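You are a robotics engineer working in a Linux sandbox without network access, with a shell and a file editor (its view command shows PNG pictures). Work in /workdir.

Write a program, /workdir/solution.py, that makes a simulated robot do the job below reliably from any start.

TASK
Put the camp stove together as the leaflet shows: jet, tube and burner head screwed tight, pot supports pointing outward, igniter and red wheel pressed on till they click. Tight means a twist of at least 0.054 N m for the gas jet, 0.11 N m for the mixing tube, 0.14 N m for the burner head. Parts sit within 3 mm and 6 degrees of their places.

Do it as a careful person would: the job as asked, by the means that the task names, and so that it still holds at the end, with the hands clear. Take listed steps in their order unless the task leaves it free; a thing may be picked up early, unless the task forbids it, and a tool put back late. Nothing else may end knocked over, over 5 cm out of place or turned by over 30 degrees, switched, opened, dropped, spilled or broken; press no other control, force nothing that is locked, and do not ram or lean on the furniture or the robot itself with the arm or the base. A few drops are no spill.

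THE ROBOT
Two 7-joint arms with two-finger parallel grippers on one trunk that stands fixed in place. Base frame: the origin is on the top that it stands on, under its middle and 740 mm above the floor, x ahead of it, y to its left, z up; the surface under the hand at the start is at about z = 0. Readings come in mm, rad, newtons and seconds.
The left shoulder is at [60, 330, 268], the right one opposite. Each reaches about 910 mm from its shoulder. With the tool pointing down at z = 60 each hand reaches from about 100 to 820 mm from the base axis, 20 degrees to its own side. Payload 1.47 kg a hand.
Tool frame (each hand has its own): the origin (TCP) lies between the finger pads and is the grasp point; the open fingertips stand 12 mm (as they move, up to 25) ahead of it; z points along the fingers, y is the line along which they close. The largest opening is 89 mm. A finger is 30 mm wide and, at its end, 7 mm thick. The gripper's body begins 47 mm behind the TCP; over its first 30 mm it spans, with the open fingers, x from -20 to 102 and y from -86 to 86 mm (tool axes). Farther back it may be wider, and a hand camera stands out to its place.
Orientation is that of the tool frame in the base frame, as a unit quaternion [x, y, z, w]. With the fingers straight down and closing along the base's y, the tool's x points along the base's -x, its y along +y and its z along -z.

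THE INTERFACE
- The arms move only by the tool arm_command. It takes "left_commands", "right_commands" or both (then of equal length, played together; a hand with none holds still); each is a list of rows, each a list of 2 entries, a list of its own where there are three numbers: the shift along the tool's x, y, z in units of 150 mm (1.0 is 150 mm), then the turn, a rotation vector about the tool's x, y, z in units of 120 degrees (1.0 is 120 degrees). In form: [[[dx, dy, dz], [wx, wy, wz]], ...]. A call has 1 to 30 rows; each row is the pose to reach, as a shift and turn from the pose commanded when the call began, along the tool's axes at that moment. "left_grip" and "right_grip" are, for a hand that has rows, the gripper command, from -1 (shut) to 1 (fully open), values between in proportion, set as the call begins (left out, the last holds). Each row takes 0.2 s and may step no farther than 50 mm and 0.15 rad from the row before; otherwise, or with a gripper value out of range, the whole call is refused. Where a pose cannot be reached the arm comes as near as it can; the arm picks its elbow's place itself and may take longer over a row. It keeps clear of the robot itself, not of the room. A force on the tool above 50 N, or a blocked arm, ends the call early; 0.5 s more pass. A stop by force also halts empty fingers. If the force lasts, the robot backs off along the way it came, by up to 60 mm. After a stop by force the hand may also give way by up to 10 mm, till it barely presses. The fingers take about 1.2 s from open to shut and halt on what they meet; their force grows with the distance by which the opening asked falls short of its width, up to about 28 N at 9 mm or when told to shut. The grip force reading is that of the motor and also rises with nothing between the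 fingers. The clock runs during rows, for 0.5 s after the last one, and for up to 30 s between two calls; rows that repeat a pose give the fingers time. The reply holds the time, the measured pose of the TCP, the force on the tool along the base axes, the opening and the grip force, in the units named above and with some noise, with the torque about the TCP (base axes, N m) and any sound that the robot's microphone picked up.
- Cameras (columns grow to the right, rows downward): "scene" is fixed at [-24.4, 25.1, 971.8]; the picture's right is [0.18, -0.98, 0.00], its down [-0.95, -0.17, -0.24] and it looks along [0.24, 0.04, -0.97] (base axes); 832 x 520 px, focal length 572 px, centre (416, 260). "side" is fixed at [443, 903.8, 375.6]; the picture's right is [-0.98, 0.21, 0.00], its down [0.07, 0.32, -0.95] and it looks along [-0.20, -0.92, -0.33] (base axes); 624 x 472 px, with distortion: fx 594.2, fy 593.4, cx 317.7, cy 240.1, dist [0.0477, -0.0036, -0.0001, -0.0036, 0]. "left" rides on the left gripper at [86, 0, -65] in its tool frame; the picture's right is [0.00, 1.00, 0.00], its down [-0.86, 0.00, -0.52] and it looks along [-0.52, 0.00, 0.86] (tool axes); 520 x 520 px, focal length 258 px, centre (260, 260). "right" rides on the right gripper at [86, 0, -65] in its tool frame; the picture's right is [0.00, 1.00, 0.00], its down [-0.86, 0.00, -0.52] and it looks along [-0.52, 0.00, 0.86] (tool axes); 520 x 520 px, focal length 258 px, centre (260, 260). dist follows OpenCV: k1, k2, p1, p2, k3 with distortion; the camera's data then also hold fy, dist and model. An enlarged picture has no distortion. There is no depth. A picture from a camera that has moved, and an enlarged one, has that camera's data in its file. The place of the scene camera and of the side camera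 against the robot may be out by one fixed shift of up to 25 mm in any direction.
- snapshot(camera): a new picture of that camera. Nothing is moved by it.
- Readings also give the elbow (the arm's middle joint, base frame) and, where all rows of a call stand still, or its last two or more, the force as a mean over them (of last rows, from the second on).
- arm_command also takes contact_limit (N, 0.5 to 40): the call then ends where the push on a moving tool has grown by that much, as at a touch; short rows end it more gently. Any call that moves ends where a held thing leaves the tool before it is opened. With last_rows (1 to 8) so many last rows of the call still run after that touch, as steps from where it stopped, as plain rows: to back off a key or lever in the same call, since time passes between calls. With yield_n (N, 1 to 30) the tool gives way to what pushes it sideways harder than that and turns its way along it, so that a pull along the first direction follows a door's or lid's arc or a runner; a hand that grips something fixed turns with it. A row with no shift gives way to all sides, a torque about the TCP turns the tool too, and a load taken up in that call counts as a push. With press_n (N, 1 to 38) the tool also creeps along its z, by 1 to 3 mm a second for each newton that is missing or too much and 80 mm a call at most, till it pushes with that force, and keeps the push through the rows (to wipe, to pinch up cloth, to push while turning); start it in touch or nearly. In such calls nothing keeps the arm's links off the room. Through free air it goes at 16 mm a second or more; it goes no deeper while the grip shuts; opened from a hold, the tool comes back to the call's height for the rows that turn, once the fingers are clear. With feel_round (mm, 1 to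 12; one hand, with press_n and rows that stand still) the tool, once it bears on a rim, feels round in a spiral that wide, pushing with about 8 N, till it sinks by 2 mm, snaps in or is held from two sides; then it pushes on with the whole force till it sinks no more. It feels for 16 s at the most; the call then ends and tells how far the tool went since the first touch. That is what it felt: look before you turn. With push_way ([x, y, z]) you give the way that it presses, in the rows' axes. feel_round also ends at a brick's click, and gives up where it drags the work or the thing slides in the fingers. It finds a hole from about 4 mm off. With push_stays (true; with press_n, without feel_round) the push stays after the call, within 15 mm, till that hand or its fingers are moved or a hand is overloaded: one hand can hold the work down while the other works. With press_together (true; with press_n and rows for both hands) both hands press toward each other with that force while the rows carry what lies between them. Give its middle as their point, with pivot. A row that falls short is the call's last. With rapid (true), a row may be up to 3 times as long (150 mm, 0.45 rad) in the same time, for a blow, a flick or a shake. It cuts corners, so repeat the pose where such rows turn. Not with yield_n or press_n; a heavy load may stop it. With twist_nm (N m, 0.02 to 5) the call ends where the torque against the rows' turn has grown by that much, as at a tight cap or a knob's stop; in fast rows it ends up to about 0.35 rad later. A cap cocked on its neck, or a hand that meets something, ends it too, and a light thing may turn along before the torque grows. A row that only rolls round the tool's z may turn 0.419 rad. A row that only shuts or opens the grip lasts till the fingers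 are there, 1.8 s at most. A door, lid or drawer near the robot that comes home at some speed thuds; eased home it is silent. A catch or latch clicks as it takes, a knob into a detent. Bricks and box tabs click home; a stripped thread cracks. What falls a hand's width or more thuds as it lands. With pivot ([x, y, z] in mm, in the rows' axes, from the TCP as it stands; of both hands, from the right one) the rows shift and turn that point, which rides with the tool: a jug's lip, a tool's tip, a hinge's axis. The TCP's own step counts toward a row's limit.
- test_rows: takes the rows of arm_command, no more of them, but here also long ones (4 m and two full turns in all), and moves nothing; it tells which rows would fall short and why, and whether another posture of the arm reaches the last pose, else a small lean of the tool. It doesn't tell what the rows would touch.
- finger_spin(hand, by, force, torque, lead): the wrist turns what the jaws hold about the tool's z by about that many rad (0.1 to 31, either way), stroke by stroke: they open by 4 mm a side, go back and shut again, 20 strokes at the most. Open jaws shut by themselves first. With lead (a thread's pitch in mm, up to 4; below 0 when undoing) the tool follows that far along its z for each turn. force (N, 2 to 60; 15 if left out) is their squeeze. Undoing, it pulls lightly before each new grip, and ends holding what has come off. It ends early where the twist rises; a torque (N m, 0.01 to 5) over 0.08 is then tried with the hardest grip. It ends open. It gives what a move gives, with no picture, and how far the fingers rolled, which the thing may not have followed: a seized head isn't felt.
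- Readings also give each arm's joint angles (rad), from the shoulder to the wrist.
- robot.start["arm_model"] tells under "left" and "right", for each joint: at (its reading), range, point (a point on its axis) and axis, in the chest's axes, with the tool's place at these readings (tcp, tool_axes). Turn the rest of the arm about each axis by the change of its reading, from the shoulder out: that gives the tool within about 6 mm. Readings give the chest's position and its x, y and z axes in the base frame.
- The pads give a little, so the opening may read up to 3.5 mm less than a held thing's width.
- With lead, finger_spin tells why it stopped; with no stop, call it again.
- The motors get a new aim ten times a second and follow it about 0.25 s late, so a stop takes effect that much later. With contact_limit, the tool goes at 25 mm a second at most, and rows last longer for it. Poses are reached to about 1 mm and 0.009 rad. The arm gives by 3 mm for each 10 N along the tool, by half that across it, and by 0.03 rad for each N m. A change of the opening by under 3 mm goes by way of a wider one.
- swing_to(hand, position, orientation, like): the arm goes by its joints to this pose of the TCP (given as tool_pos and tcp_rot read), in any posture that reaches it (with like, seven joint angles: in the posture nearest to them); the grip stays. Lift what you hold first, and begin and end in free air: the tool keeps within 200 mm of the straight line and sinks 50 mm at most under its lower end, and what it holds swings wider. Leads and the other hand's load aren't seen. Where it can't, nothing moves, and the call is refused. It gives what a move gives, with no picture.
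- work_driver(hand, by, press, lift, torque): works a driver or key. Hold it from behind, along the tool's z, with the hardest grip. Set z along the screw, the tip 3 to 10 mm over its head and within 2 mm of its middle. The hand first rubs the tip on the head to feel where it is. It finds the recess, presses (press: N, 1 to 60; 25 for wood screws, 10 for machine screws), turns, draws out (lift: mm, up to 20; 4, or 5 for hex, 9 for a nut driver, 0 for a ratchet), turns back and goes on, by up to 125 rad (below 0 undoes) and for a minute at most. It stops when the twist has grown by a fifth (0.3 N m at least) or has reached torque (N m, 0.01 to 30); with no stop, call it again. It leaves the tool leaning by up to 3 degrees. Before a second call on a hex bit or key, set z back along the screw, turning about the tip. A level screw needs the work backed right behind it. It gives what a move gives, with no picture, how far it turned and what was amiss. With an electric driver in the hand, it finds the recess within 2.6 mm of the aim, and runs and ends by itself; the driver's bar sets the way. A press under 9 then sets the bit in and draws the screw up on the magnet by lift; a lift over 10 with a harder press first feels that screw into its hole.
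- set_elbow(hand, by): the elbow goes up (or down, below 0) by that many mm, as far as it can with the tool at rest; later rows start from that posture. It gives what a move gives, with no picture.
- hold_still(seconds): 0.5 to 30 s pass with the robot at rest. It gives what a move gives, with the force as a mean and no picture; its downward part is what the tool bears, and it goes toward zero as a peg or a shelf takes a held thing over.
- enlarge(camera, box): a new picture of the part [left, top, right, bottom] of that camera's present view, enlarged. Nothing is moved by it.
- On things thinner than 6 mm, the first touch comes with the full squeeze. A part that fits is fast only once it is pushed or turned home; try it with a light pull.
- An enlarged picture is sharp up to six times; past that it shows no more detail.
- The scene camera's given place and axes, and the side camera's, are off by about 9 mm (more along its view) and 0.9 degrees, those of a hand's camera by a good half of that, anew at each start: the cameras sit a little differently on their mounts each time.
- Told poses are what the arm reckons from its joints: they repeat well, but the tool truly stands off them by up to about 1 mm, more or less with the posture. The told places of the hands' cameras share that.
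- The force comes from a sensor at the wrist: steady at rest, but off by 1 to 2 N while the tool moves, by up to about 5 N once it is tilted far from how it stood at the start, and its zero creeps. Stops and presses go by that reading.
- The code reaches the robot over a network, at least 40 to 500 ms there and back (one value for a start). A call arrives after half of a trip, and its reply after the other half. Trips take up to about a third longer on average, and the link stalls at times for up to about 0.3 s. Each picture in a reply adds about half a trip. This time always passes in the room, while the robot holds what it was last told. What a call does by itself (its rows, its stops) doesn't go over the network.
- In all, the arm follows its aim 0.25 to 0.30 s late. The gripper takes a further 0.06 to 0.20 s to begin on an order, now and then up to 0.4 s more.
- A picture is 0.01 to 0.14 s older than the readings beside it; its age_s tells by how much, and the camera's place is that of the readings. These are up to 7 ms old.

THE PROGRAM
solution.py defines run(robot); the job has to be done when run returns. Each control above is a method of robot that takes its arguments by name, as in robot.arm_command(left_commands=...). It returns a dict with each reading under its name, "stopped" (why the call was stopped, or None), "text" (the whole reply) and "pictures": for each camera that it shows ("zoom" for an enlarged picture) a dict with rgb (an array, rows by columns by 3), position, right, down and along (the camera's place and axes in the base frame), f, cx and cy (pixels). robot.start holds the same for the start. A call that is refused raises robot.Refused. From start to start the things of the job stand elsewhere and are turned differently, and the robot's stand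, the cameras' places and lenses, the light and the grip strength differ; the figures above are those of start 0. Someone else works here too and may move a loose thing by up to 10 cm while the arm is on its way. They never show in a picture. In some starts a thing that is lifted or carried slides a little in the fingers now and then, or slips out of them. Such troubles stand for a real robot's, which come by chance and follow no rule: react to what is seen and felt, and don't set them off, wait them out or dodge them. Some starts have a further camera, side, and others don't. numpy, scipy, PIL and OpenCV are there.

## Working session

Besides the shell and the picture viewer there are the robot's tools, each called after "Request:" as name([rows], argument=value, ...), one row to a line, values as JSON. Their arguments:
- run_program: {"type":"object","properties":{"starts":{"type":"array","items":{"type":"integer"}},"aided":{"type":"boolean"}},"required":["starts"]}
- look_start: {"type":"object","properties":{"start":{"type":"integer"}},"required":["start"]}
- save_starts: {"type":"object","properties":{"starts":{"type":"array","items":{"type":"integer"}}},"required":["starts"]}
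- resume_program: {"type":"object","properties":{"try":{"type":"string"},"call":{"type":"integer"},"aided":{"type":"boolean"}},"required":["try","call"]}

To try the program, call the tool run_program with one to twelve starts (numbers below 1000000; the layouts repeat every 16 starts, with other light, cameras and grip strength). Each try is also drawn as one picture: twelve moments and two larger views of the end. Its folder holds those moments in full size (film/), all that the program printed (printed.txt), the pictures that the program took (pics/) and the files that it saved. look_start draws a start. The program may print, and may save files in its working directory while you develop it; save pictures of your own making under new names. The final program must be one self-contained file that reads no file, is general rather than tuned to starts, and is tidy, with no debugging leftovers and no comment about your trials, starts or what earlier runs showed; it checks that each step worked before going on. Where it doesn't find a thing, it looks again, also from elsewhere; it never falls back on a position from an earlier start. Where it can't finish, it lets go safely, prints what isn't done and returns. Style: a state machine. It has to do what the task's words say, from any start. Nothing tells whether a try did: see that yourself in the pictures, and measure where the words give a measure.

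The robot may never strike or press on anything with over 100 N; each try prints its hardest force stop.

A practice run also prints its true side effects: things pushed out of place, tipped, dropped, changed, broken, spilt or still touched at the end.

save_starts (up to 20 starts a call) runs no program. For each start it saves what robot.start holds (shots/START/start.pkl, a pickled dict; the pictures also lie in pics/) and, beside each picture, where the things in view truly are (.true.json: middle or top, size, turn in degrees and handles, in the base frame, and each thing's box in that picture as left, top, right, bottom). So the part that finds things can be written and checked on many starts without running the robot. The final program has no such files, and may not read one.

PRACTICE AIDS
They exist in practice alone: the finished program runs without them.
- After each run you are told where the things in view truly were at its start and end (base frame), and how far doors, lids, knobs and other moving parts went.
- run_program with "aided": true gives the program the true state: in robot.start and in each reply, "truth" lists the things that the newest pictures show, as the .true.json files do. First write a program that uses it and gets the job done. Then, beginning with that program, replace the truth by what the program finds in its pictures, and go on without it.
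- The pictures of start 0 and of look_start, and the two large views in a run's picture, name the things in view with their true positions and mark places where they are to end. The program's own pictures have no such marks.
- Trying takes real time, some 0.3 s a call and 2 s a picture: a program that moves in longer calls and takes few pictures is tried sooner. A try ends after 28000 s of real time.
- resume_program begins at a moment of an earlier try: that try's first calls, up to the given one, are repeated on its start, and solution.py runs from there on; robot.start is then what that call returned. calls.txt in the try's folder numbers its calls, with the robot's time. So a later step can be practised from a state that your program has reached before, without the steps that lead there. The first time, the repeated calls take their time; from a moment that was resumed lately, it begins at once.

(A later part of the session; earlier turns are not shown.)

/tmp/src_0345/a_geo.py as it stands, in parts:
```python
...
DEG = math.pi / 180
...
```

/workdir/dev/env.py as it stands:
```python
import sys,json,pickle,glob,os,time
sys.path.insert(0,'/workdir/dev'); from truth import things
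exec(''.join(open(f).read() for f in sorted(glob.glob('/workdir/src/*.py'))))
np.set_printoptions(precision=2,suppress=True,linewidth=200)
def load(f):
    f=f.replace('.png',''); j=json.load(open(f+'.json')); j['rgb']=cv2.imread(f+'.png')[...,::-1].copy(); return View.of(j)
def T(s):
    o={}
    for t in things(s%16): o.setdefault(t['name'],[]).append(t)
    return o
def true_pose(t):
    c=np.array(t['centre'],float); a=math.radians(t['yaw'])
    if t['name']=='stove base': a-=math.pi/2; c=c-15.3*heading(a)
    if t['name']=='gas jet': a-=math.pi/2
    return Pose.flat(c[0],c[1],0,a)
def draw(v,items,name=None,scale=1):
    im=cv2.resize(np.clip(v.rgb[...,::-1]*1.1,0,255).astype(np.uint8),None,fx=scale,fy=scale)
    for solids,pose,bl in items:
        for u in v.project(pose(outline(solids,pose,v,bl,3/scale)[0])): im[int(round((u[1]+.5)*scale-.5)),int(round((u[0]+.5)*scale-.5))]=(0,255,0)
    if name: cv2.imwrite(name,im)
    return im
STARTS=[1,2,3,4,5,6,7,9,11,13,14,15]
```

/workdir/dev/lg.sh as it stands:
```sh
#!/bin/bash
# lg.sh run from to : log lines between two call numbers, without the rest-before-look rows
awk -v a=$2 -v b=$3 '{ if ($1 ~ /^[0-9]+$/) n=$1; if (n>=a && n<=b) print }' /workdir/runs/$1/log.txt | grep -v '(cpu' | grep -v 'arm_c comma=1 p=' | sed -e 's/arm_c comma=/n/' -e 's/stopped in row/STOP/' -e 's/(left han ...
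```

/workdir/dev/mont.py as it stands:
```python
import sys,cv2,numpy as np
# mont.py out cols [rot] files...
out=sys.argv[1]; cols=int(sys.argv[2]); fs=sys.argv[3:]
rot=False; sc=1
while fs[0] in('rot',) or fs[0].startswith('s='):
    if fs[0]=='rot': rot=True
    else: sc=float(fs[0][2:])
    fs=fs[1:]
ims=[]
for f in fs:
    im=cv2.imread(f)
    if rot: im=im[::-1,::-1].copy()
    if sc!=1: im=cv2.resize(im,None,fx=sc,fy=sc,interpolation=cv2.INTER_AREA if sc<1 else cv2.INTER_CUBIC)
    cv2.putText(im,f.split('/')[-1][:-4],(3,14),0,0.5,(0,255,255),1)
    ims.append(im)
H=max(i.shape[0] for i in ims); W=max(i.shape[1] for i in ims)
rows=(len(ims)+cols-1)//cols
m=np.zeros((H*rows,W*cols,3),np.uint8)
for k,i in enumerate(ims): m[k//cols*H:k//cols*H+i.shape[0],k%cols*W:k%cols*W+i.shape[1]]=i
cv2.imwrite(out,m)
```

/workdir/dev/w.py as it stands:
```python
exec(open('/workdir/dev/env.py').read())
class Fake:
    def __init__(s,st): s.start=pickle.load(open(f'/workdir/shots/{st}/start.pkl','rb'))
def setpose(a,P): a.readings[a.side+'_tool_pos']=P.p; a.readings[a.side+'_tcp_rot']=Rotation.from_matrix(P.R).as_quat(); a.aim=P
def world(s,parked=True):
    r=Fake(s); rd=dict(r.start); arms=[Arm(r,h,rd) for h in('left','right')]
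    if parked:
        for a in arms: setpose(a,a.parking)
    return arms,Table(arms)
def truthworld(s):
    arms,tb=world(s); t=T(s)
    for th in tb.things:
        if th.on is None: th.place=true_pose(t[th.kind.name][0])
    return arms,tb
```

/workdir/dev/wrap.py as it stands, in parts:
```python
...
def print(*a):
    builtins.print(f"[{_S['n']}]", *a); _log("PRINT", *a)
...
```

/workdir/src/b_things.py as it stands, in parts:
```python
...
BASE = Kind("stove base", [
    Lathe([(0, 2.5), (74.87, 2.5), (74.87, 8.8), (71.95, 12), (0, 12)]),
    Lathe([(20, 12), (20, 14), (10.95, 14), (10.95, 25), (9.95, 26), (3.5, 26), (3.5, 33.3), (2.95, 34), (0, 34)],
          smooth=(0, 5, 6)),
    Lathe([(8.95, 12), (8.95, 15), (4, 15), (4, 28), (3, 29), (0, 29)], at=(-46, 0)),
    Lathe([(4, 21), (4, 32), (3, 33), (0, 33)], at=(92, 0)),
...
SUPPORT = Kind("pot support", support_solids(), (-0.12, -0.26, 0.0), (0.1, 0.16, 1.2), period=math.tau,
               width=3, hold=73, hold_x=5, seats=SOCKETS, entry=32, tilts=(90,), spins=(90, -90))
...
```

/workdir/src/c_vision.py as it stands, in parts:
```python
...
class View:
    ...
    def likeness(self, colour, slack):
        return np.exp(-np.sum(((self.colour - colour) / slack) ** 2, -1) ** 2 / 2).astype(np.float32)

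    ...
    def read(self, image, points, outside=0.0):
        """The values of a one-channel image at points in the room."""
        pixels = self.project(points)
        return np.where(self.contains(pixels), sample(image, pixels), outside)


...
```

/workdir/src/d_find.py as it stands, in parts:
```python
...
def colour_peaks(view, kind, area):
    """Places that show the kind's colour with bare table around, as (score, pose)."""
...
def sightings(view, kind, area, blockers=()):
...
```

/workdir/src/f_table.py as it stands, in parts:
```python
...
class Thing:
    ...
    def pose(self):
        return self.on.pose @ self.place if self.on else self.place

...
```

Request:
run_program(starts=[2,3,6,7,8,10,13,14], aided=true)

```text
start 2: the program ran to its end; ended at 454 s after 190 calls; force stops 0; side effects: none; picture: runs/026_start2/film.png
truly, at the start (base frame, mm): stove base middle [153.0, 100.0, 17.0], turned -7.0 degrees; air collar middle [410.0, 40.0, 9.0], turned 121.0 degrees; wind guard middle [394.0, 287.0, 7.0], turned 37.0 degrees; pot support middle [167.0, -166.0, 56.0], turned -92.0 degrees; pot support middle [215.0, -168.0, 56.0], turned -92.0 degrees; pot support middle [263.0, -170.0, 56.0], turned -92.0 degrees; pot support middle [311.0, -172.0, 56.0], turned -92.0 degrees; gas jet middle [76.0, -76.0, 8.0], turned 19.0 degrees; mixing tube middle [355.0, 184.0, 29.0], turned -28.0 degrees; burner head middle [148.0, 251.0, 16.0], turned -178.0 degrees; igniter middle [299.0, -263.0, 31.0], turned 27.0 degrees; valve wheel middle [327.0, 74.0, 9.0], turned 139.0 degrees; leaflet middle [570.0, 56.0, 133.0], turned -93.0 degrees; peg block middle [290.0, -88.0, 11.0], turned -90.0 degrees; slotted rest middle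 [239.0, -168.0, 14.0], turned -92.0 degrees
truly, at the end (base frame, mm): stove base middle [153.0, 100.0, 17.0], turned -7.0 degrees; air collar middle [410.0, 40.0, 9.0], turned 121.0 degrees; wind guard middle [394.0, 287.0, 7.0], turned 37.0 degrees; pot support middle [408.0, -323.0, 13.0], turned -82.0 degrees; pot support middle [215.0, -168.0, 56.0], turned -92.0 degrees; pot support middle [263.0, -170.0, 56.0], turned -92.0 degrees; pot support middle [311.0, -172.0, 56.0], turned -92.0 degrees; gas jet middle [76.0, -76.0, 8.0], turned 19.0 degrees; mixing tube middle [355.0, 184.0, 29.0], turned -28.0 degrees; burner head middle [148.0, 251.0, 16.0], turned -178.0 degrees; igniter middle [299.0, -263.0, 31.0], turned 27.0 degrees; valve wheel middle [327.0, 74.0, 9.0], turned 139.0 degrees
[35] elbow probe [159.2 161.1  63.8] [ 77.6 -46.5 -29.9 181.1 -30.3  45.6 -23.2]
[41] elbow probe [159.6 160.9  64.3] [ 77.1 -46.3 -29.  181.  -29.6  45.5 -39.6]
[190] Not done: pot support
clock 454.3 calls 190

start 3: the program ran to its end; ended at 103 s after 59 calls; force stops 0; side effects: none; picture: runs/026_start3/film.png
truly, at the start (base frame, mm): stove base middle [272.0, 40.0, 17.0], turned -88.0 degrees; air collar middle [330.0, 370.0, 9.0], turned 167.0 degrees; wind guard middle [21.0, 175.0, 7.0], turned 58.0 degrees; pot support middle [71.0, -146.0, 56.0], turned -105.0 degrees; pot support middle [117.0, -159.0, 56.0], turned -105.0 degrees; pot support middle [164.0, -171.0, 56.0], turned -105.0 degrees; pot support middle [210.0, -183.0, 56.0], turned -105.0 degrees; gas jet middle [214.0, 269.0, 8.0], turned 154.0 degrees; mixing tube middle [252.0, 350.0, 29.0], turned -128.0 degrees; burner head middle [235.0, 207.0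, 16.0], turned 94.0 degrees; igniter middle [141.0, 129.0, 31.0], turned 3.0 degrees; valve wheel middle [177.0, -277.0, 9.0], turned -66.0 degrees; leaflet middle [549.0, 96.0, 133.0], turned -87.0 degrees; peg block middle [290.0, -88.0, 11.0], turned -90.0 degrees; slotted rest middle [141.0, -164.0, 14.0], turned -105.0 degrees
truly, at the end (base frame, mm): stove base middle [272.0, 40.0, 17.0], turned -88.0 degrees; air collar middle [330.0, 370.0, 9.0], turned 167.0 degrees; wind guard middle [21.0, 175.0, 7.0], turned 58.0 degrees; pot support middle [336.0, -225.0, 13.0], turned -99.0 degrees; pot support middle [117.0, -159.0, 56.0], turned -105.0 degrees; pot support middle [163.0, -171.0, 56.0], turned -105.0 degrees; pot support middle [210.0, -183.0, 56.0], turned -105.0 degrees; gas jet middle [214.0, 269.0, 8.0], turned 154.0 degrees; mixing tube middle [252.0, 350.0, 29.0], turned -128.0 degrees; burner head middle [235.0, 207.0, 16.0], turned 94.0 degrees; igniter middle [141.0, 129.0, 31.0], turned 3.0 degrees; valve wheel middle [177.0, -277.0, 9.0], turned -66.0 degrees
[53] approach: no grip on the pot support is within reach
[54] approach: no grip on the pot support is within reach
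[55] approach: no grip on the pot support is within reach
[56] approach: no grip on the pot support is within reach
[57] approach: no grip on the pot support is within reach
[59] Not done: pot support
clock 102.6 calls 59

start 6: the program ran to its end; ended at 160 s after 92 calls; force stops 0; side effects: none; picture: runs/026_start6/film.png
truly, at the start (base frame, mm): stove base middle [363.0, -268.0, 17.0], turned -52.0 degrees; air collar middle [367.0, -45.0, 9.0], turned -114.0 degrees; wind guard middle [99.0, -183.0, 7.0], turned -101.0 degrees; pot support middle [433.0, -550.0, 56.0], turned -46.0 degrees; pot support middle [467.0, -517.0, 56.0], turned -46.0 degrees; pot support middle [502.0, -483.0, 56.0], turned -46.0 degrees; pot support middle [536.0, -450.0, 56.0], turned -46.0 degrees; gas jet middle [231.0, -312.0, 8.0], turned -99.0 degrees; mixing tube middle [494.0, -194.0, 29.0], turned -94.0 degrees; burner head middle [251.0, -141.0, 16.0], turned 111.0 degrees; igniter middle [396.0, -434.0, 31.0], turned 138.0 degrees; valve wheel middle [597.0, -244.0, 9.0], turned -7.0 degrees; leaflet middle [630.0, -34.0, 133.0], turned -47.0 degrees; slotted rest middle [484.0, -499.0, 14.0], turned -46.0 degrees; peg block middle [515.0, -317.0, 11.0], turned -45.0 degrees
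truly, at the end (base frame, mm): stove base middle [363.0, -268.0, 17.0], turned -52.0 degrees; air collar middle [367.0, -45.0, 9.0], turned -114.0 degrees; wind guard middle [99.0, -183.0, 7.0], turned -101.0 degrees; pot support middle [383.0, -193.0, 58.0], turned 83.0 degrees; pot support middle [467.0, -517.0, 56.0], turned -46.0 degrees; pot support middle [502.0, -483.0, 56.0], turned -46.0 degrees; pot support middle [536.0, -450.0, 56.0], turned -46.0 degrees; gas jet middle [231.0, -312.0, 8.0], turned -99.0 degrees; mixing tube middle [494.0, -194.0, 29.0], turned -94.0 degrees; burner head middle [251.0, -141.0, 16.0], turned 111.0 degrees; igniter middle [396.0, -434.0, 31.0], turned 138.0 degrees; valve wheel middle [597.0, -244.0, 9.0], turned -7.0 degrees
[89] pot support: 0.1 mm high, 0.6 mm aside, leaning by 1.7 degrees
[92] The stove is put together.
clock 160.2 calls 92

start 7: the program ran to its end; ended at 172 s after 77 calls; force stops 0; side effects: none; picture: runs/026_start7/film.png
truly, at the start (base frame, mm): stove base middle [275.0, 114.0, 17.0], turned 83.0 degrees; air collar middle [475.0, 196.0, 9.0], turned 77.0 degrees; wind guard middle [260.0, 412.0, 7.0], turned -158.0 degrees; pot support middle [210.0, -128.0, 56.0], turned -93.0 degrees; pot support middle [258.0, -131.0, 56.0], turned -93.0 degrees; pot support middle [306.0, -134.0, 56.0], turned -93.0 degrees; pot support middle [354.0, -137.0, 56.0], turned -93.0 degrees; gas jet middle [221.0, 229.0, 8.0], turned 0.0 degrees; mixing tube middle [263.0, 263.0, 29.0], turned -4.0 degrees; burner head middle [73.0, 71.0, 16.0], turned -99.0 degrees; igniter middle [358.0, -249.0, 31.0], turned 141.0 degrees; valve wheel middle [174.0, -13.0, 9.0],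 turned -23.0 degrees; leaflet middle [635.0, 171.0, 133.0], turned -97.0 degrees; slotted rest middle [282.0, -131.0, 14.0], turned -93.0 degrees; peg block middle [340.0, -38.0, 11.0], turned -90.0 degrees
truly, at the end (base frame, mm): stove base middle [275.0, 114.0, 17.0], turned 83.0 degrees; air collar middle [475.0, 196.0, 9.0], turned 77.0 degrees; wind guard middle [260.0, 412.0, 7.0], turned -158.0 degrees; pot support middle [497.0, -121.0, 13.0], turned 71.0 degrees; pot support middle [258.0, -131.0, 56.0], turned -93.0 degrees; pot support middle [306.0, -134.0, 56.0], turned -93.0 degrees; pot support middle [353.0, -137.0, 56.0], turned -93.0 degrees; gas jet middle [221.0, 229.0, 8.0], turned 0.0 degrees; mixing tube middle [263.0, 263.0, 29.0], turned -4.0 degrees; burner head middle [73.0, 71.0, 16.0], turned -99.0 degrees; igniter middle [358.0, -249.0, 31.0], turned 141.0 degrees; valve wheel middle [174.0, -13.0, 9.0], turned -23.0 degrees
[58] the pot support isn't where it was
[64] the pot support isn't where it was
[70] the pot support isn't where it was
[72] approach: no grip on the pot support is within reach
[73] approach: no grip on the pot support is within reach
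[74] approach: no grip on the pot support is within reach
[75] approach: no grip on the pot support is within reach
[77] Not done: pot support
clock 171.7 calls 77

start 8: the program ran to its end; ended at 523 s after 211 calls; force stops 0; side effects: none; picture: runs/026_start8/film.png
truly, at the start (base frame, mm): stove base middle [308.0, 76.0, 17.0], turned -107.0 degrees; air collar middle [417.0, 269.0, 9.0], turned -57.0 degrees; wind guard middle [287.0, 406.0, 7.0], turned -92.0 degrees; pot support middle [143.0, -201.0, 56.0], turned -80.0 degrees; pot support middle [191.0, -193.0, 56.0], turned -80.0 degrees; pot support middle [238.0, -185.0, 56.0], turned -80.0 degrees; pot support middle [285.0, -176.0, 56.0], turned -80.0 degrees; gas jet middle [249.0, -53.0, 8.0], turned -162.0 degrees; mixing tube middle [125.0, 234.0, 29.0], turned 33.0 degrees; burner head middle [323.0, 220.0, 16.0], turned -146.0 degrees; igniter middle [443.0, -86.0, 31.0], turned -2.0 degrees; valve wheel middle [406.0, -182.0, 9.0], turned 57.0 degrees; leaflet middle [599.0, 131.0, 133.0], turned -88.0 degrees; peg block middle [340.0, -88.0, 11.0], turned -90.0 degrees; slotted rest middle [214.0, -187.0, 14.0], turned -80.0 degrees
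truly, at the end (base frame, mm): stove base middle [308.0, 76.0, 17.0], turned -107.0 degrees; air collar middle [417.0, 269.0, 9.0], turned -57.0 degrees; wind guard middle [287.0, 406.0, 7.0], turned -92.0 degrees; pot support middle [154.0, 5.0, 13.0], turned -173.0 degrees; pot support middle [191.0, -193.0, 56.0], turned -80.0 degrees; pot support middle [238.0, -185.0, 56.0], turned -80.0 degrees; pot support middle [285.0, -177.0, 56.0], turned -80.0 degrees; gas jet middle [249.0, -53.0, 8.0], turned -162.0 degrees; mixing tube middle [125.0, 234.0, 29.0], turned 33.0 degrees; burner head middle [323.0, 220.0, 16.0], turned -146.0 degrees; igniter middle [443.0, -86.0, 31.0], turned -2.0 degrees; valve wheel middle [406.0, -182.0, 9.0], turned 57.0 degrees; slotted rest middle [214.0, -188.0, 14.0], turned -80.0 degrees; peg block middle [340.0, -88.0, 11.0], turned -90.0 degrees
[181] the pot support isn't where it was
[200] the pot support isn't where it was
Traceback (most recent call last):
  File "solution.py", line 2155, in run
    job.run()
    ~~~~~~~^^
  File "solution.py", line 1467, in run
    state = getattr(self, state.name.lower())() if self.effort <= STATES_PER_STEP else State.GIVE_UP
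            ~~~~~~~~~~~~~~~~~~~~~~~~~~~~~~~~~^^
  File "solution.py", line 2069, in g
    return f(self)
  File "solution.py", line 1679, in search
    self.fly(arm, pose, opening=None if arm.load else FULL_OPENING)
    ~~~~~~~~^^^^^^^^^^^^^^^^^^^^^^^^^^^^^^^^^^^^^^^^^^^^^^^^^^^^^^^
  File "solution.py", line 1499, in fly
    arm.swing(pose)
    ~~~~~~~~~^^^^^^
  File "solution.py", line 863, in swing
    stop = self.call("swing_to", hand=self.side, position=goal.p.tolist(),
  File "solution.py", line 785, in call
    reply = getattr(self.robot, control)(**arguments)
  File "solution.py", line 2045, in call
    if _S['n'] > _S.get('limit', 1300): raise RuntimeError("call limit")
                                        ^^^^^^^^^^^^^^^^^^^^^^^^^^^^^^^^
RuntimeError: call limit

clock 522.5 calls 211

start 10: the program ran to its end; ended at 149 s after 92 calls; force stops 0; side effects: none; picture: runs/026_start10/film.png
truly, at the start (base frame, mm): stove base middle [188.0, 23.0, 17.0], turned 174.0 degrees; air collar middle [383.0, 392.0, 9.0], turned -15.0 degrees; wind guard middle [372.0, 216.0, 7.0], turned -155.0 degrees; pot support middle [136.0, -132.0, 56.0], turned -89.0 degrees; pot support middle [184.0, -131.0, 56.0], turned -89.0 degrees; pot support middle [232.0, -130.0, 56.0], turned -89.0 degrees; pot support middle [280.0, -129.0, 56.0], turned -89.0 degrees; gas jet middle [440.0, 49.0, 8.0], turned -128.0 degrees; mixing tube middle [213.0, 301.0, 29.0], turned 143.0 degrees; burner head middle [196.0, 220.0, 16.0], turned -112.0 degrees; igniter middle [327.0, 173.0, 31.0], turned -41.0 degrees; valve wheel middle [323.0, -226.0, 9.0], turned -92.0 degrees; peg block middle [340.0, -38.0, 11.0], turned -90.0 degrees; leaflet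 middle [614.0, -1.0, 133.0], turned -97.0 degrees; slotted rest middle [208.0, -129.0, 14.0], turned -89.0 degrees
truly, at the end (base frame, mm): stove base middle [188.0, 23.0, 17.0], turned 174.0 degrees; air collar middle [383.0, 392.0, 9.0], turned -15.0 degrees; wind guard middle [372.0, 216.0, 7.0], turned -155.0 degrees; pot support middle [237.0, 48.0, 58.0], turned 38.0 degrees; pot support middle [184.0, -131.0, 56.0], turned -89.0 degrees; pot support middle [232.0, -130.0, 56.0], turned -89.0 degrees; pot support middle [280.0, -129.0, 56.0], turned -89.0 degrees; gas jet middle [440.0, 49.0, 8.0], turned -128.0 degrees; mixing tube middle [213.0, 301.0, 29.0], turned 143.0 degrees; burner head middle [196.0, 220.0, 16.0], turned -112.0 degrees; igniter middle [327.0, 173.0, 31.0], turned -41.0 degrees; valve wheel middle [323.0, -226.0, 9.0], turned -92.0 degrees
[89] pot support: -0.2 mm high, 0.5 mm aside, leaning by 0.3 degrees
[92] The stove is put together.
clock 149.1 calls 92

start 13: the program ran to its end; ended at 166 s after 93 calls; force stops 0; side effects: none; picture: runs/026_start13/film.png
truly, at the start (base frame, mm): stove base middle [427.0, -194.0, 17.0], turned -43.0 degrees; air collar middle [79.0, -211.0, 9.0], turned 11.0 degrees; wind guard middle [183.0, -331.0, 7.0], turned 63.0 degrees; pot support middle [485.0, -567.0, 56.0], turned -8.0 degrees; pot support middle [492.0, -520.0, 56.0], turned -8.0 degrees; pot support middle [499.0, -472.0, 56.0], turned -8.0 degrees; pot support middle [506.0, -425.0, 56.0], turned -8.0 degrees; gas jet middle [347.0, -337.0, 8.0], turned -46.0 degrees; mixing tube middle [323.0, 3.0, 29.0], turned 157.0 degrees; burner head middle [252.0, -106.0, 16.0], turned 176.0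 degrees; igniter middle [586.0, -403.0, 31.0], turned 59.0 degrees; valve wheel middle [727.0, -383.0, 9.0], turned 59.0 degrees; leaflet middle [609.0, -14.0, 133.0], turned -56.0 degrees; slotted rest middle [495.0, -496.0, 14.0], turned -8.0 degrees; peg block middle [515.0, -317.0, 11.0], turned -45.0 degrees
truly, at the end (base frame, mm): stove base middle [427.0, -194.0, 17.0], turned -43.0 degrees; air collar middle [79.0, -211.0, 9.0], turned 11.0 degrees; wind guard middle [183.0, -331.0, 7.0], turned 63.0 degrees; pot support middle [434.0, -116.0, 58.0], turned 92.0 degrees; pot support middle [492.0, -520.0, 56.0], turned -8.0 degrees; pot support middle [499.0, -472.0, 56.0], turned -8.0 degrees; pot support middle [506.0, -425.0, 56.0], turned -8.0 degrees; gas jet middle [347.0, -337.0, 8.0], turned -46.0 degrees; mixing tube middle [323.0, 3.0, 29.0], turned 157.0 degrees; burner head middle [252.0, -106.0, 16.0], turned 176.0 degrees; igniter middle [586.0, -403.0, 31.0], turned 59.0 degrees; valve wheel middle [727.0, -383.0, 9.0], turned 59.0 degrees
[90] pot support: 0.3 mm high, 0.6 mm aside, leaning by 3.9 degrees
[93] The stove is put together.
clock 165.3 calls 93

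start 14: the program ran to its end; ended at 141 s after 94 calls; force stops 0; side effects: none; picture: runs/026_start14/film.png
truly, at the start (base frame, mm): stove base middle [355.0, 265.0, 17.0], turned 178.0 degrees; air collar middle [437.0, 87.0, 9.0], turned -120.0 degrees; wind guard middle [49.0, 159.0, 7.0], turned 107.0 degrees; pot support middle [130.0, -177.0, 56.0], turned -99.0 degrees; pot support middle [177.0, -184.0, 56.0], turned -99.0 degrees; pot support middle [225.0, -191.0, 56.0], turned -99.0 degrees; pot support middle [272.0, -198.0, 56.0], turned -99.0 degrees; gas jet middle [357.0, -93.0, 8.0], turned 14.0 degrees; mixing tube middle [263.0, -87.0, 29.0], turned 115.0 degrees; burner head middle [342.0, 4.0, 16.0], turned -173.0 degrees; igniter middle [447.0, -180.0, 31.0], turned -51.0 degrees; valve wheel middle [175.0, -340.0, 9.0], turned -70.0 degrees; leaflet middle [625.0, -101.0, 133.0], turned -97.0 degrees; peg block middle [340.0, -188.0, 11.0], turned -90.0 degrees; slotted rest middle [201.0, -186.0, 14.0], turned -99.0 degrees
truly, at the end (base frame, mm): stove base middle [355.0, 265.0, 17.0], turned 178.0 degrees; air collar middle [437.0, 87.0, 9.0], turned -120.0 degrees; wind guard middle [49.0, 159.0, 7.0], turned 107.0 degrees; pot support middle [307.0, 204.0, 58.0], turned -137.0 degrees; pot support middle [177.0, -184.0, 56.0], turned -99.0 degrees; pot support middle [225.0, -191.0, 56.0], turned -99.0 degrees; pot support middle [272.0, -198.0, 56.0], turned -98.0 degrees; gas jet middle [357.0, -93.0, 8.0], turned 14.0 degrees; mixing tube middle [263.0, -87.0, 29.0], turned 115.0 degrees; burner head middle [342.0, 4.0, 16.0], turned -173.0 degrees; igniter middle [447.0, -180.0, 31.0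], turned -51.0 degrees; valve wheel middle [175.0, -340.0, 9.0], turned -70.0 degrees
[91] pot support: 0.2 mm high, 0.3 mm aside, leaning by 1.4 degrees
[94] The stove is put together.
clock 141.2 calls 94
```

```bash
cd /workdir; for s in 2 3 7 8; do ls runs/026_start$s | grep ov_ | tr '\n' ' '; echo; done; bash dev/lg.sh 026_start2 55 85
```

```text
ov_003_table.jpg ov_009_base.jpg ov_012_base.jpg ov_015_base.jpg ov_023_base.jpg ov_026_base.jpg ov_029_base.jpg ov_047_table.jpg ov_050_rest.jpg ov_052_support.jpg ov_064_table.jpg ov_066_table.jpg ov_070_table.jpg ov_074_table.jpg ov_079_table.jpg ov_084_table.jpg ov_088_table.jpg ov_093_table.jpg ov_097_table.jpg ov_101_table.jpg ov_105_table.jpg ov_107_table.jpg ov_111_table.jpg ov_115_table.jpg ov_120_table.jpg ov_125_table.jpg ov_129_table.jpg ov_134_table.jpg ov_138_table.jpg ov_142_table.jpg ov_146_table.jpg ov_148_table.jpg ov_152_table.jpg ov_156_table.jpg ov_161_table.jpg ov_166_table.jpg ov_170_table.jpg ov_175_table.jpg ov_179_table.jpg ov_183_table.jpg ov_187_table.jpg 
ov_003_table.jpg ov_009_base.jpg ov_012_base.jpg ov_015_base.jpg ov_023_base.jpg ov_026_base.jpg ov_029_base.jpg ov_034_table.jpg ov_037_rest.jpg ov_039_support.jpg ov_051_table.jpg ov_053_table.jpg 
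ov_003_table.jpg ov_009_base.jpg ov_012_base.jpg ov_015_base.jpg ov_023_base.jpg ov_026_base.jpg ov_029_base.jpg ov_034_table.jpg ov_038_rest.jpg ov_040_support.jpg ov_052_table.jpg ov_054_table.jpg ov_058_table.jpg ov_060_table.jpg ov_064_table.jpg ov_066_table.jpg ov_070_table.jpg ov_072_table.jpg 
ov_003_table.jpg ov_008_table.jpg ov_013_table.jpg ov_018_table.jpg ov_023_table.jpg ov_028_table.jpg ov_033_table.jpg ov_038_table.jpg ov_043_table.jpg ov_048_table.jpg ov_053_table.jpg ov_058_table.jpg ov_063_table.jpg ov_068_table.jpg ov_073_table.jpg ov_078_table.jpg ov_083_table.jpg ov_088_table.jpg ov_093_table.jpg ov_098_table.jpg ov_103_table.jpg ov_108_table.jpg ov_113_table.jpg ov_119_base.jpg ov_122_base.jpg ov_125_base.jpg ov_133_base.jpg ov_136_base.jpg ov_139_base.jpg ov_144_table.jpg ov_148_rest.jpg ov_150_support.jpg ov_162_table.jpg ov_164_table.jpg ov_168_table.jpg ov_173_table.jpg ov_177_table.jpg ov_181_table.jpg ov_183_table.jpg ov_187_table.jpg ov_192_table.jpg ov_196_table.jpg ov_200_table.jpg ov_202_table.jpg ov_206_table.jpg ov_211_table.jpg 
 55 t=101 r n1 grip=-1.0 p=[167.2 -159.6 106.9] yaw=87 tilt=8.0 F=[-0.1 0.2 0.2] Tz=0.010 w=3.2 j7=-24 j3=1 
 56 t=102 r n5 p=[167. -159.5 136.8] yaw=87 tilt=8.0 F=[-0.1 0. -0.5] Tz=0.000 w=3.2 j7=-24 j3=1 
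 57 t=104 r n3 p=[166.8 -159.4 251.7] yaw=87 tilt=8.0 F=[0.1 0.2 -0.3] Tz=0.000 w=3.2 j7=-25 j3=1 
 58 t=106 r swing p=[399.9 -289.8 251.6] yaw=96 tilt=0.3 F=[-0.2 0.3 -0.5] Tz=0.000 w=3.2 j7=-89 j3=-1 
 59 t=107 r n3 p=[399.5 -290.2 134.3] yaw=96 tilt=0.2 F=[-0.7 0.1 -0.7] Tz=0.000 w=3.2 j7=-89 j3=-1 
 60 t=109 r n4 grip=-0.33 p=[424.8 -287.5 134.8] yaw=96 tilt=0.2 F=[0.2 -0.1 0.4] Tz=0.000 w=30.0 j7=-89 j3=-1 
 61 t=110 r n4 p=[424.5 -287.7 200.2] yaw=96 tilt=0.2 F=[-0.6 0. 0.1] Tz=0.010 w=30.0 j7=-89 j3=-1 
 62 t=112 r n1 grip=1.0 p=[424.7 -287.6 200.4] yaw=96 tilt=0.2 F=[-0.2 0.2 0.2] Tz=-0.010 w=88.7 j7=-89 j3=-1 
 [64] seen: igniter [299.4 -261.6] ERR=[0.4 1.4 2.5] | missing: ['pot support']
== NEXT pot support effort=1
== SEARCH pot support effort=2
 65 t=120 r swing p=[298.8 -305.9 479.9] yaw=96 tilt=0.3 F=[-0.3 0.4 0. ] Tz=0.000 w=88.7 j7=-90 j3=0 
 [66] seen: | missing: ['pot support']
 67 t=131 r swing p=[329.9 -402.2 329.7] yaw=-15 tilt=0.2 F=[-0.3 0.1 -0.3] Tz=0.000 w=88.7 j7=-0 j3=0 
 68 t=132 r n1 grip=1.0 p=[329.9 -402.3 330.2] yaw=-15 tilt=0.2 F=[-0.2 0.4 -0.2] Tz=0.000 w=88.7 j7=-0 j3=0 
 [70] seen: | missing: ['pot support']
 71 t=141 r swing p=[289.3 -168.8 329.7] yaw=35 tilt=0.1 F=[0.1 0.2 0. ] Tz=-0.010 w=88.7 j7=-0 j3=1 
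 72 t=142 r n1 grip=1.0 p=[289.2 -169.6 330.1] yaw=35 tilt=0.0 F=[-0.1 0.2 0. ] Tz=0.000 w=88.7 j7=-0 j3=1 
 [74] seen: | missing: ['pot support']
 75 t=151 r swing p=[298.8 -306.1 479.4] yaw=96 tilt=0.3 F=[0.3 0.5 0.1] Tz=0.000 w=88.7 j7=-90 j3=1 
 76 t=154 l swing p=[231.4 -139. 330.8] yaw=-70 tilt=0.3 F=[0.3 0.4 0.1] Tz=-0.010 w=17.7 j7=0 j3=8 
 77 t=157 l n1 grip=1.0 p=[231.1 -140. 330.3] yaw=-70 tilt=0.2 F=[0.3 0.4 -0.1] Tz=0.000 w=88.7 j7=0 j3=8 
 [79] seen: | missing: ['pot support']
 80 t=167 l swing p=[296.6 369.3 479.9] yaw=-81 tilt=0.0 F=[0.4 0.3 -0.2] Tz=0.000 w=88.7 j7=-91 j3=1 
 81 t=169 r swing p=[84. -51.2 329.7] yaw=85 tilt=0.3 F=[-0.3 0.1 0. ] Tz=0.000 w=88.7 j7=-1 j3=2 
 82 t=170 r n1 grip=1.0 p=[84.5 -51.4 330.2] yaw=85 tilt=0.2 F=[0.2 0.3 0.2] Tz=0.000 w=88.7 j7=-1 j3=2 
 [84] seen: | missing: ['pot support']
 85 t=179 r swing p=[231.6 140.1 329.6] yaw=70 tilt=0.3 F=[0. 0.6 0. ] Tz=0.000 w=88.7 j7=-0 j3=-3 
```

```bash
cd /workdir; python3 dev/mont.py /tmp/m.png 3 s=0.8 runs/026_start2/ov_064_table.jpg runs/026_start3/ov_051_table.jpg runs/026_start7/ov_052_table.jpg runs/026_start8/ov_162_table.jpg runs/026_start8/ov_008_table.jpg runs/026_start7/ov_058_table.jpg; bash dev/lg.sh 026_start8 0 24 | cut -c1-330; grep -n "seen:" runs/026_start8/log.txt | head -3
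```

```text
== SURVEY effort=0
 1 t=2 l swing p=[299.1 337.5 480. ] yaw=-88 tilt=0.2 F=[-0.4 0.1 0.2] Tz=0.000 w=88.9 j7=-90 j3=0 
 2 t=4 r swing p=[297.2 -292.9 479.8] yaw=99 tilt=0.2 F=[0.6 0.5 0.1] Tz=-0.010 w=88.9 j7=-90 j3=1 
 [3] seen: stove base [299.1 76.7] ERR=[-23.6 5. 1.2]; slotted rest [190.9 -185.6]; peg block [318.6 -83.8]; burner head [299.1 226.1] ERR=[-23.9 6.1 -0.5]; wind guard [260. 414.3] ERR=[-27.
== NEXT effort=0
== CALIBRATE effort=0
 4 t=14 l swing p=[298.5 76.9 199.9] yaw=63 tilt=0.2 F=[-0.4 0. 0.1] Tz=0.010 w=88.9 j7=110 j3=-0 
== SEARCH effort=0
 7 t=20 l swing p=[299.2 337.4 480.2] yaw=-88 tilt=0.1 F=[0. 0. 0.1] Tz=0.000 w=88.9 j7=-90 j3=-0 
 [8] seen: stove base [299.2 76.6] ERR=[-23.5 4.9 1.2] | missing: ['mixing tube']
== NEXT effort=0
== CALIBRATE effort=0
 9 t=27 l swing p=[299.4 77. 200.1] yaw=63 tilt=0.3 F=[0. -0.3 0.2] Tz=0.000 w=88.9 j7=110 j3=0 
== SEARCH effort=0
 12 t=33 l swing p=[299.5 337.7 479.8] yaw=-88 tilt=0.3 F=[-0.2 0.1 0.4] Tz=0.000 w=88.9 j7=-90 j3=0 
 [13] seen: stove base [299.1 76.7] ERR=[-23.5 5. 1.2] | missing: ['mixing tube']
== NEXT effort=0
== CALIBRATE effort=0
 14 t=40 l swing p=[299.1 76.8 199.4] yaw=63 tilt=0.3 F=[-0.1 0. -0.2] Tz=-0.010 w=88.9 j7=110 j3=-0 
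== SEARCH effort=0
 17 t=46 l swing p=[299.1 337.4 480.7] yaw=-88 tilt=0.3 F=[-0.2 -0.3 0.2] Tz=0.000 w=88.9 j7=-90 j3=-0 
 [18] seen: stove base [299.1 76.7] ERR=[-23.6 5. 1.2] | missing: ['mixing tube']
== NEXT effort=0
== CALIBRATE effort=0
 19 t=52 l swing p=[299.1 76.4 199.7] yaw=64 tilt=0.1 F=[0.2 -0.2 -0.1] Tz=-0.010 w=88.9 j7=110 j3=0 
== SEARCH effort=0
 22 t=59 l swing p=[299.4 337.3 480. ] yaw=-88 tilt=0.2 F=[-0.5 0. -0.2] Tz=0.000 w=88.9 j7=-90 j3=-0 
 [23] seen: stove base [299.2 76.7] ERR=[-23.5 5. 1.2] | missing: ['mixing tube']
== NEXT effort=0
== CALIBRATE effort=0
 24 t=66 l swing p=[299. 76.8 199.8] yaw=63 tilt=0.2 F=[0. -0.4 0.2] Tz=-0.010 w=88.9 j7=110 j3=-1 
4:   [3] seen: stove base [299.1  76.7] ERR=[-23.6   5.    1.2]; slotted rest [ 190.9 -185.6]; peg block [318.6 -83.8]; burner head [299.1 226.1] ERR=[-23.9   6.1  -0.5]; wind guard [260.  414.3] ERR=[-27.    8.3  -0.3]; valve wheel [ 385.9 -178.3] ERR=[-20.1   3.7  -0.2]; air collar [394.4 277.9] ERR=[-22.6   8.9  -0.7]; igniter [421.  -80.3] ERR=[-21.9   5.7   2.5]; gas jet [227.8 -50.3] ERR=[-21.2   2.7  -0. ] | missing: ['mixing tube']
14:   [8] seen: stove base [299.2  76.6] ERR=[-23.5   4.9   1.2] | missing: ['mixing tube']
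24:   [13] seen: stove base [299.1  76.7] ERR=[-23.5   5.    1.2] | missing: ['mixing tube']
```

View /tmp/m.png

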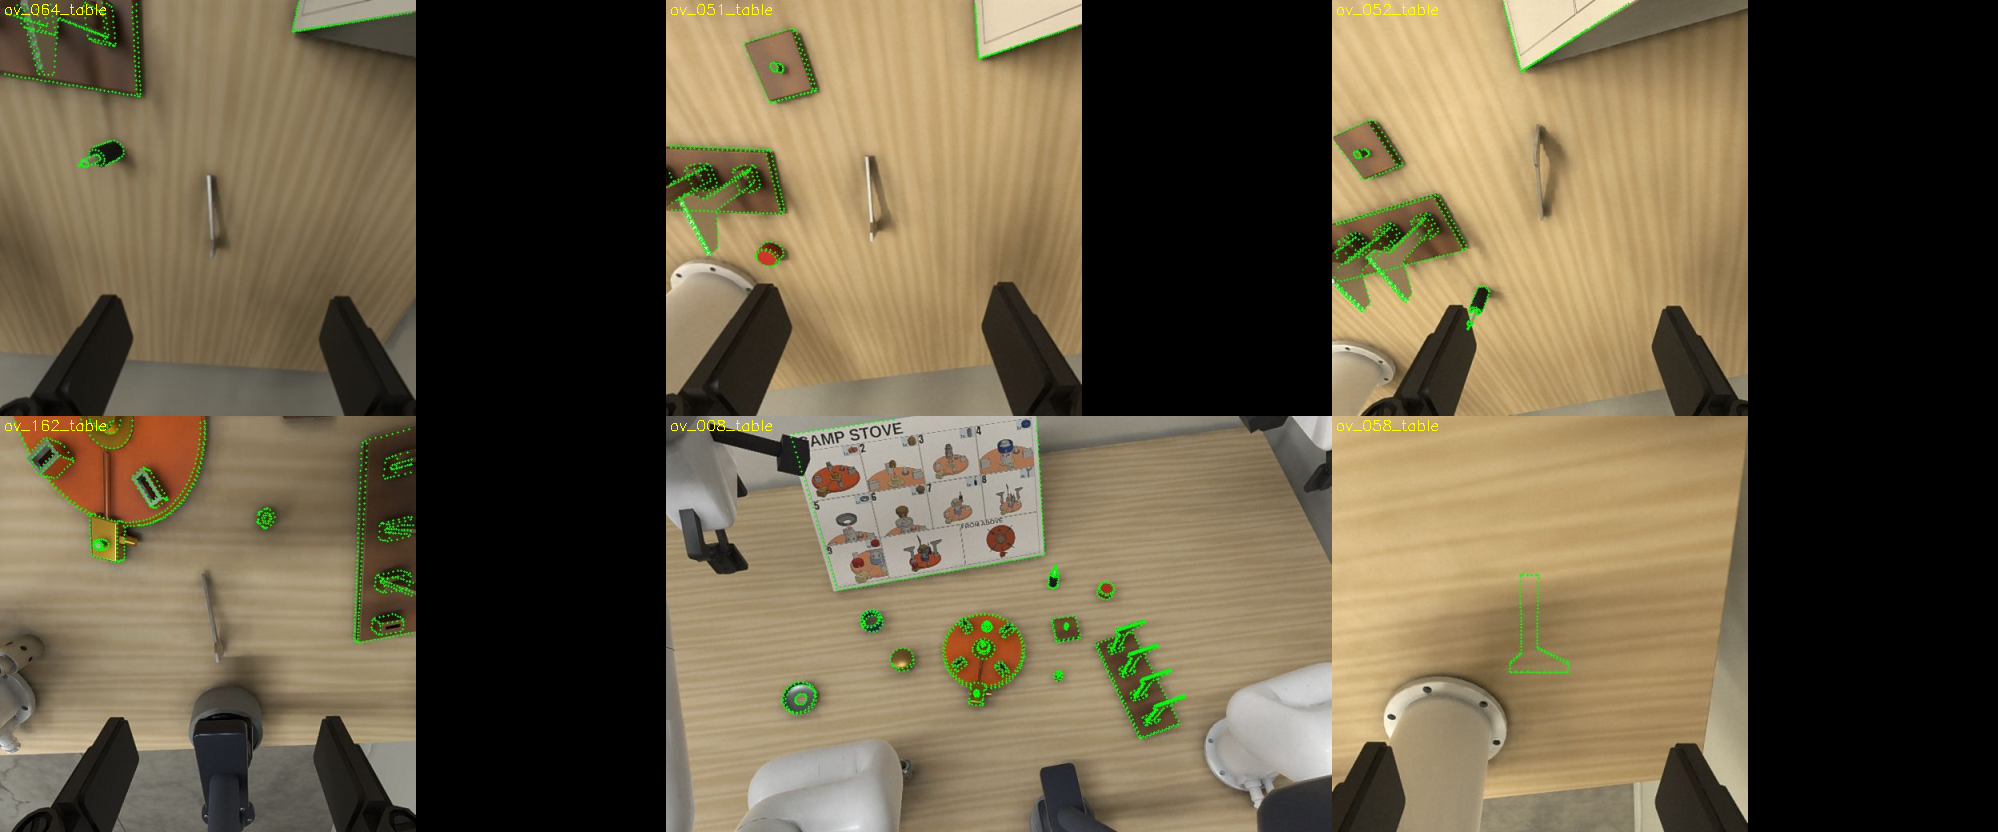

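View /workdir/runs/026_start8/ov_003_table.jpg

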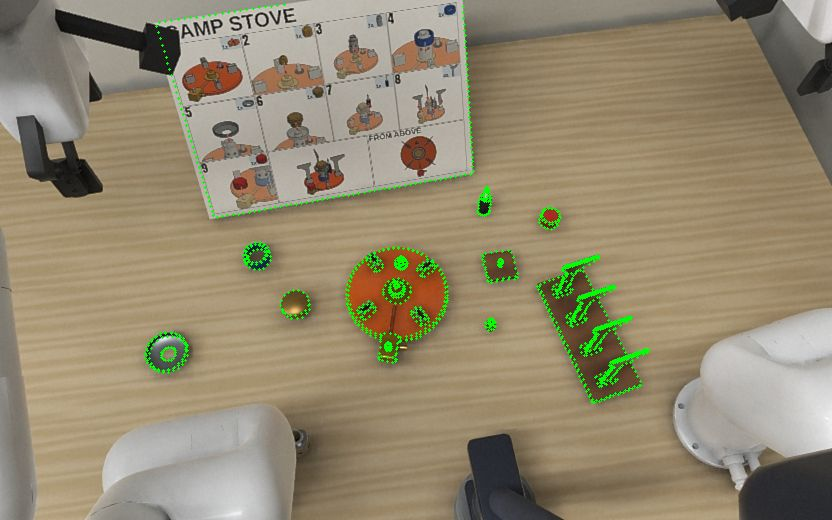

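```bash
cd /workdir; ls runs/026_start8/pics | head -12; cat > /tmp/p.py <<'EOF'
exec(open('/workdir/dev/w.py').read())
fs=sorted(glob.glob('runs/026_start8/pics/*zoom*.png'))[:24]
for f in fs[:3]+fs[20:23]:
    v=load(f); area=(np.array([299.,76.7,0]),130)
    print(f,[(round(float(s),2),p.p) for s,p in colour_peaks(v,BASE,area)],[(round(x.score,2),x.pose.p,round(x.pose.yaw/DEG)) for x in sightings(v,BASE,area)])
v=load(fs[0]); print(v.camera.p)
m=v.likeness(BASE.colour,BASE.slack)
cv2.imwrite('/tmp/m.png',np.hstack([v.rgb[...,::-1],cv2.cvtColor((m*255).astype(np.uint8),cv2.COLOR_GRAY2BGR),cv2.cvtColor((v.bare*255).astype(np.uint8),cv2.COLOR_GRAY2BGR)]))
EOF
python3 /tmp/p.py
```

```text
000_left.json
000_left.png
000_right.json
000_right.png
000_scene.json
000_scene.png
000_side.json
000_side.png
003_scene.json
003_scene.png
007_zoom.json
007_zoom.png
runs/026_start8/pics/007_zoom.png [(0.32, array([329. ,  76.7,   0. ])), (0.1, array([239. ,  76.7,   0. ])), (0.08, array([349. , -13.3,   0. ]))] [(0.28, array([325.15,  72.9 ,   0.  ]), 161)]
runs/026_start8/pics/014_zoom.png [(0.32, array([329. ,  76.7,   0. ])), (0.1, array([239. ,  76.7,   0. ])), (0.08, array([349. , -13.3,   0. ]))] [(0.27, array([325.17,  72.66,   0.  ]), 162)]
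runs/026_start8/pics/021_zoom.png [(0.33, array([319. ,  76.7,   0. ])), (0.09, array([229. ,  76.7,   0. ])), (0.08, array([349. , -13.3,   0. ]))] [(0.27, array([324.58,  73.35,   0.  ]), 161)]
runs/026_start8/pics/133_zoom.png [(0.33, array([319. ,  76.7,   0. ])), (0.09, array([229. ,  76.7,   0. ])), (0.08, array([349. , -13.3,   0. ]))] [(0.27, array([325.08,  72.69,   0.  ]), 161)]
runs/026_start8/pics/138_zoom.png [(0.33, array([319. ,  76.7,   0. ])), (0.1, array([229. ,  76.7,   0. ])), (0.09, array([349. , -13.3,   0. ]))] [(0.27, array([324.66,  72.77,   0.  ]), 161)]
runs/026_start8/pics/143_zoom.png [(0.33, array([319. ,  76.7,   0. ])), (0.1, array([229. ,  76.7,   0. ])), (0.08, array([349. , -13.3,   0. ]))] [(0.25, array([324.47,  72.79,   0.  ]), 162)]
[338.4 154.2 265.2]
```

View /tmp/m.png

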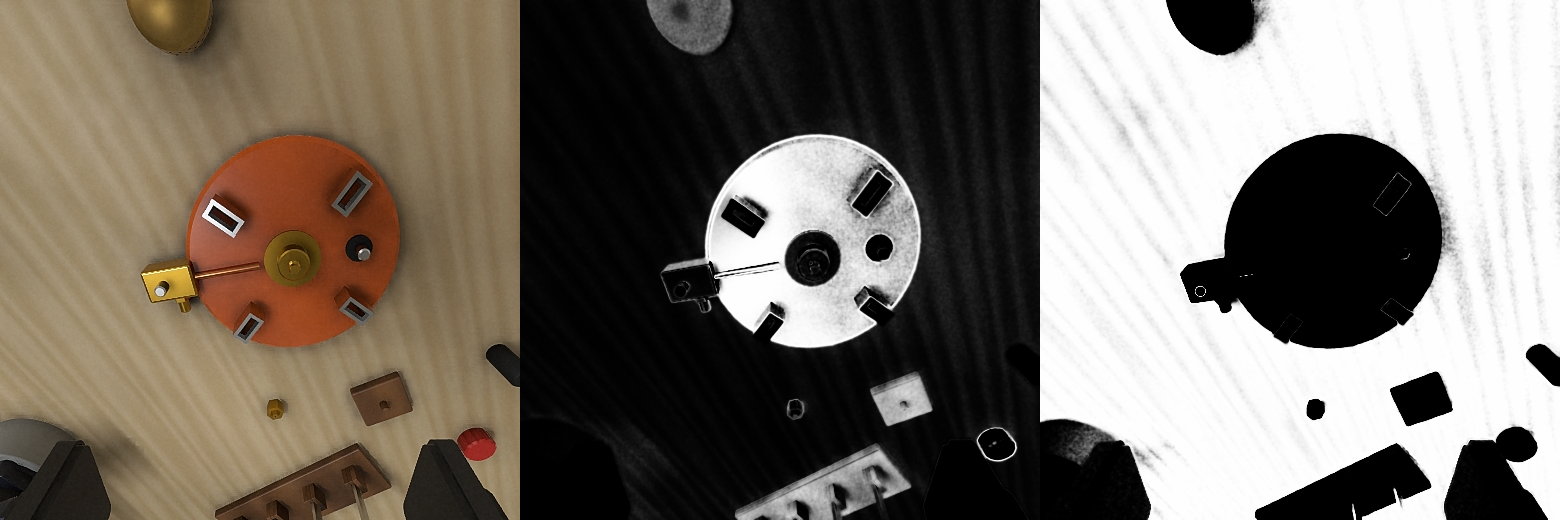

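```bash
cd /workdir; grep -h "seen:" runs/026_start7/log.txt | cut -c1-200 | tail -7; cat > /tmp/p.py <<'EOF'
exec(open('/workdir/dev/w.py').read())
rows=[]
for s,n in ((2,64),(3,51),(7,52),(8,162),(7,54)):
    fs=sorted(glob.glob(f'runs/026_start{s}/pics/*.png')); ovs=sorted(glob.glob(f'runs/026_start{s}/ov_*.jpg'))
    o=cv2.imread(f'runs/026_start{s}/ov_{n:03d}_table.jpg').astype(int)
    best=min((f for f in fs if cv2.imread(f).shape==o.shape),key=lambda f:np.abs(cv2.imread(f)-o).mean()); print(s,n,best)
    v=load(best); m=v.likeness(SUPPORT.colour,np.multiply(SUPPORT.slack,1.6))*(1-v.bare)
    g=lambda a:cv2.cvtColor((a*255).astype(np.uint8),cv2.COLOR_GRAY2BGR)
    sl=(slice(100,340),slice(140,380)) if n!=54 else (slice(0,520),slice(312,832))
    rows.append(np.vstack([cv2.resize(x[sl],(330,330)) for x in (v.rgb[...,::-1],g(m),g(1-v.bare))]))
cv2.imwrite('/tmp/m.png',np.hstack(rows))
EOF
python3 /tmp/p.py
```

```text
   [54] seen: pot support [ 204.8 -445. ] ERR=[ -99.4 -314.6  -52.4] | missing: []
   [58] seen:  | missing: []
   [60] seen: pot support [ 204.8 -445.1] ERR=[ -99.4 -314.8  -51.9] | missing: []
   [64] seen:  | missing: []
   [66] seen: pot support [ 202.1 -439.7] ERR=[-101.6 -316.3  -53.4] | missing: []
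   [70] seen:  | missing: []
   [72] seen: pot support [ 202.5 -444.2] ERR=[-101.8 -312.9  -41.9] | missing: []
2 64 runs/026_start2/pics/080_zoom.png
3 51 runs/026_start3/pics/062_zoom.png
7 52 runs/026_start7/pics/065_zoom.png
8 162 runs/026_start8/pics/193_zoom.png
7 54 runs/026_start7/pics/068_scene.png
```

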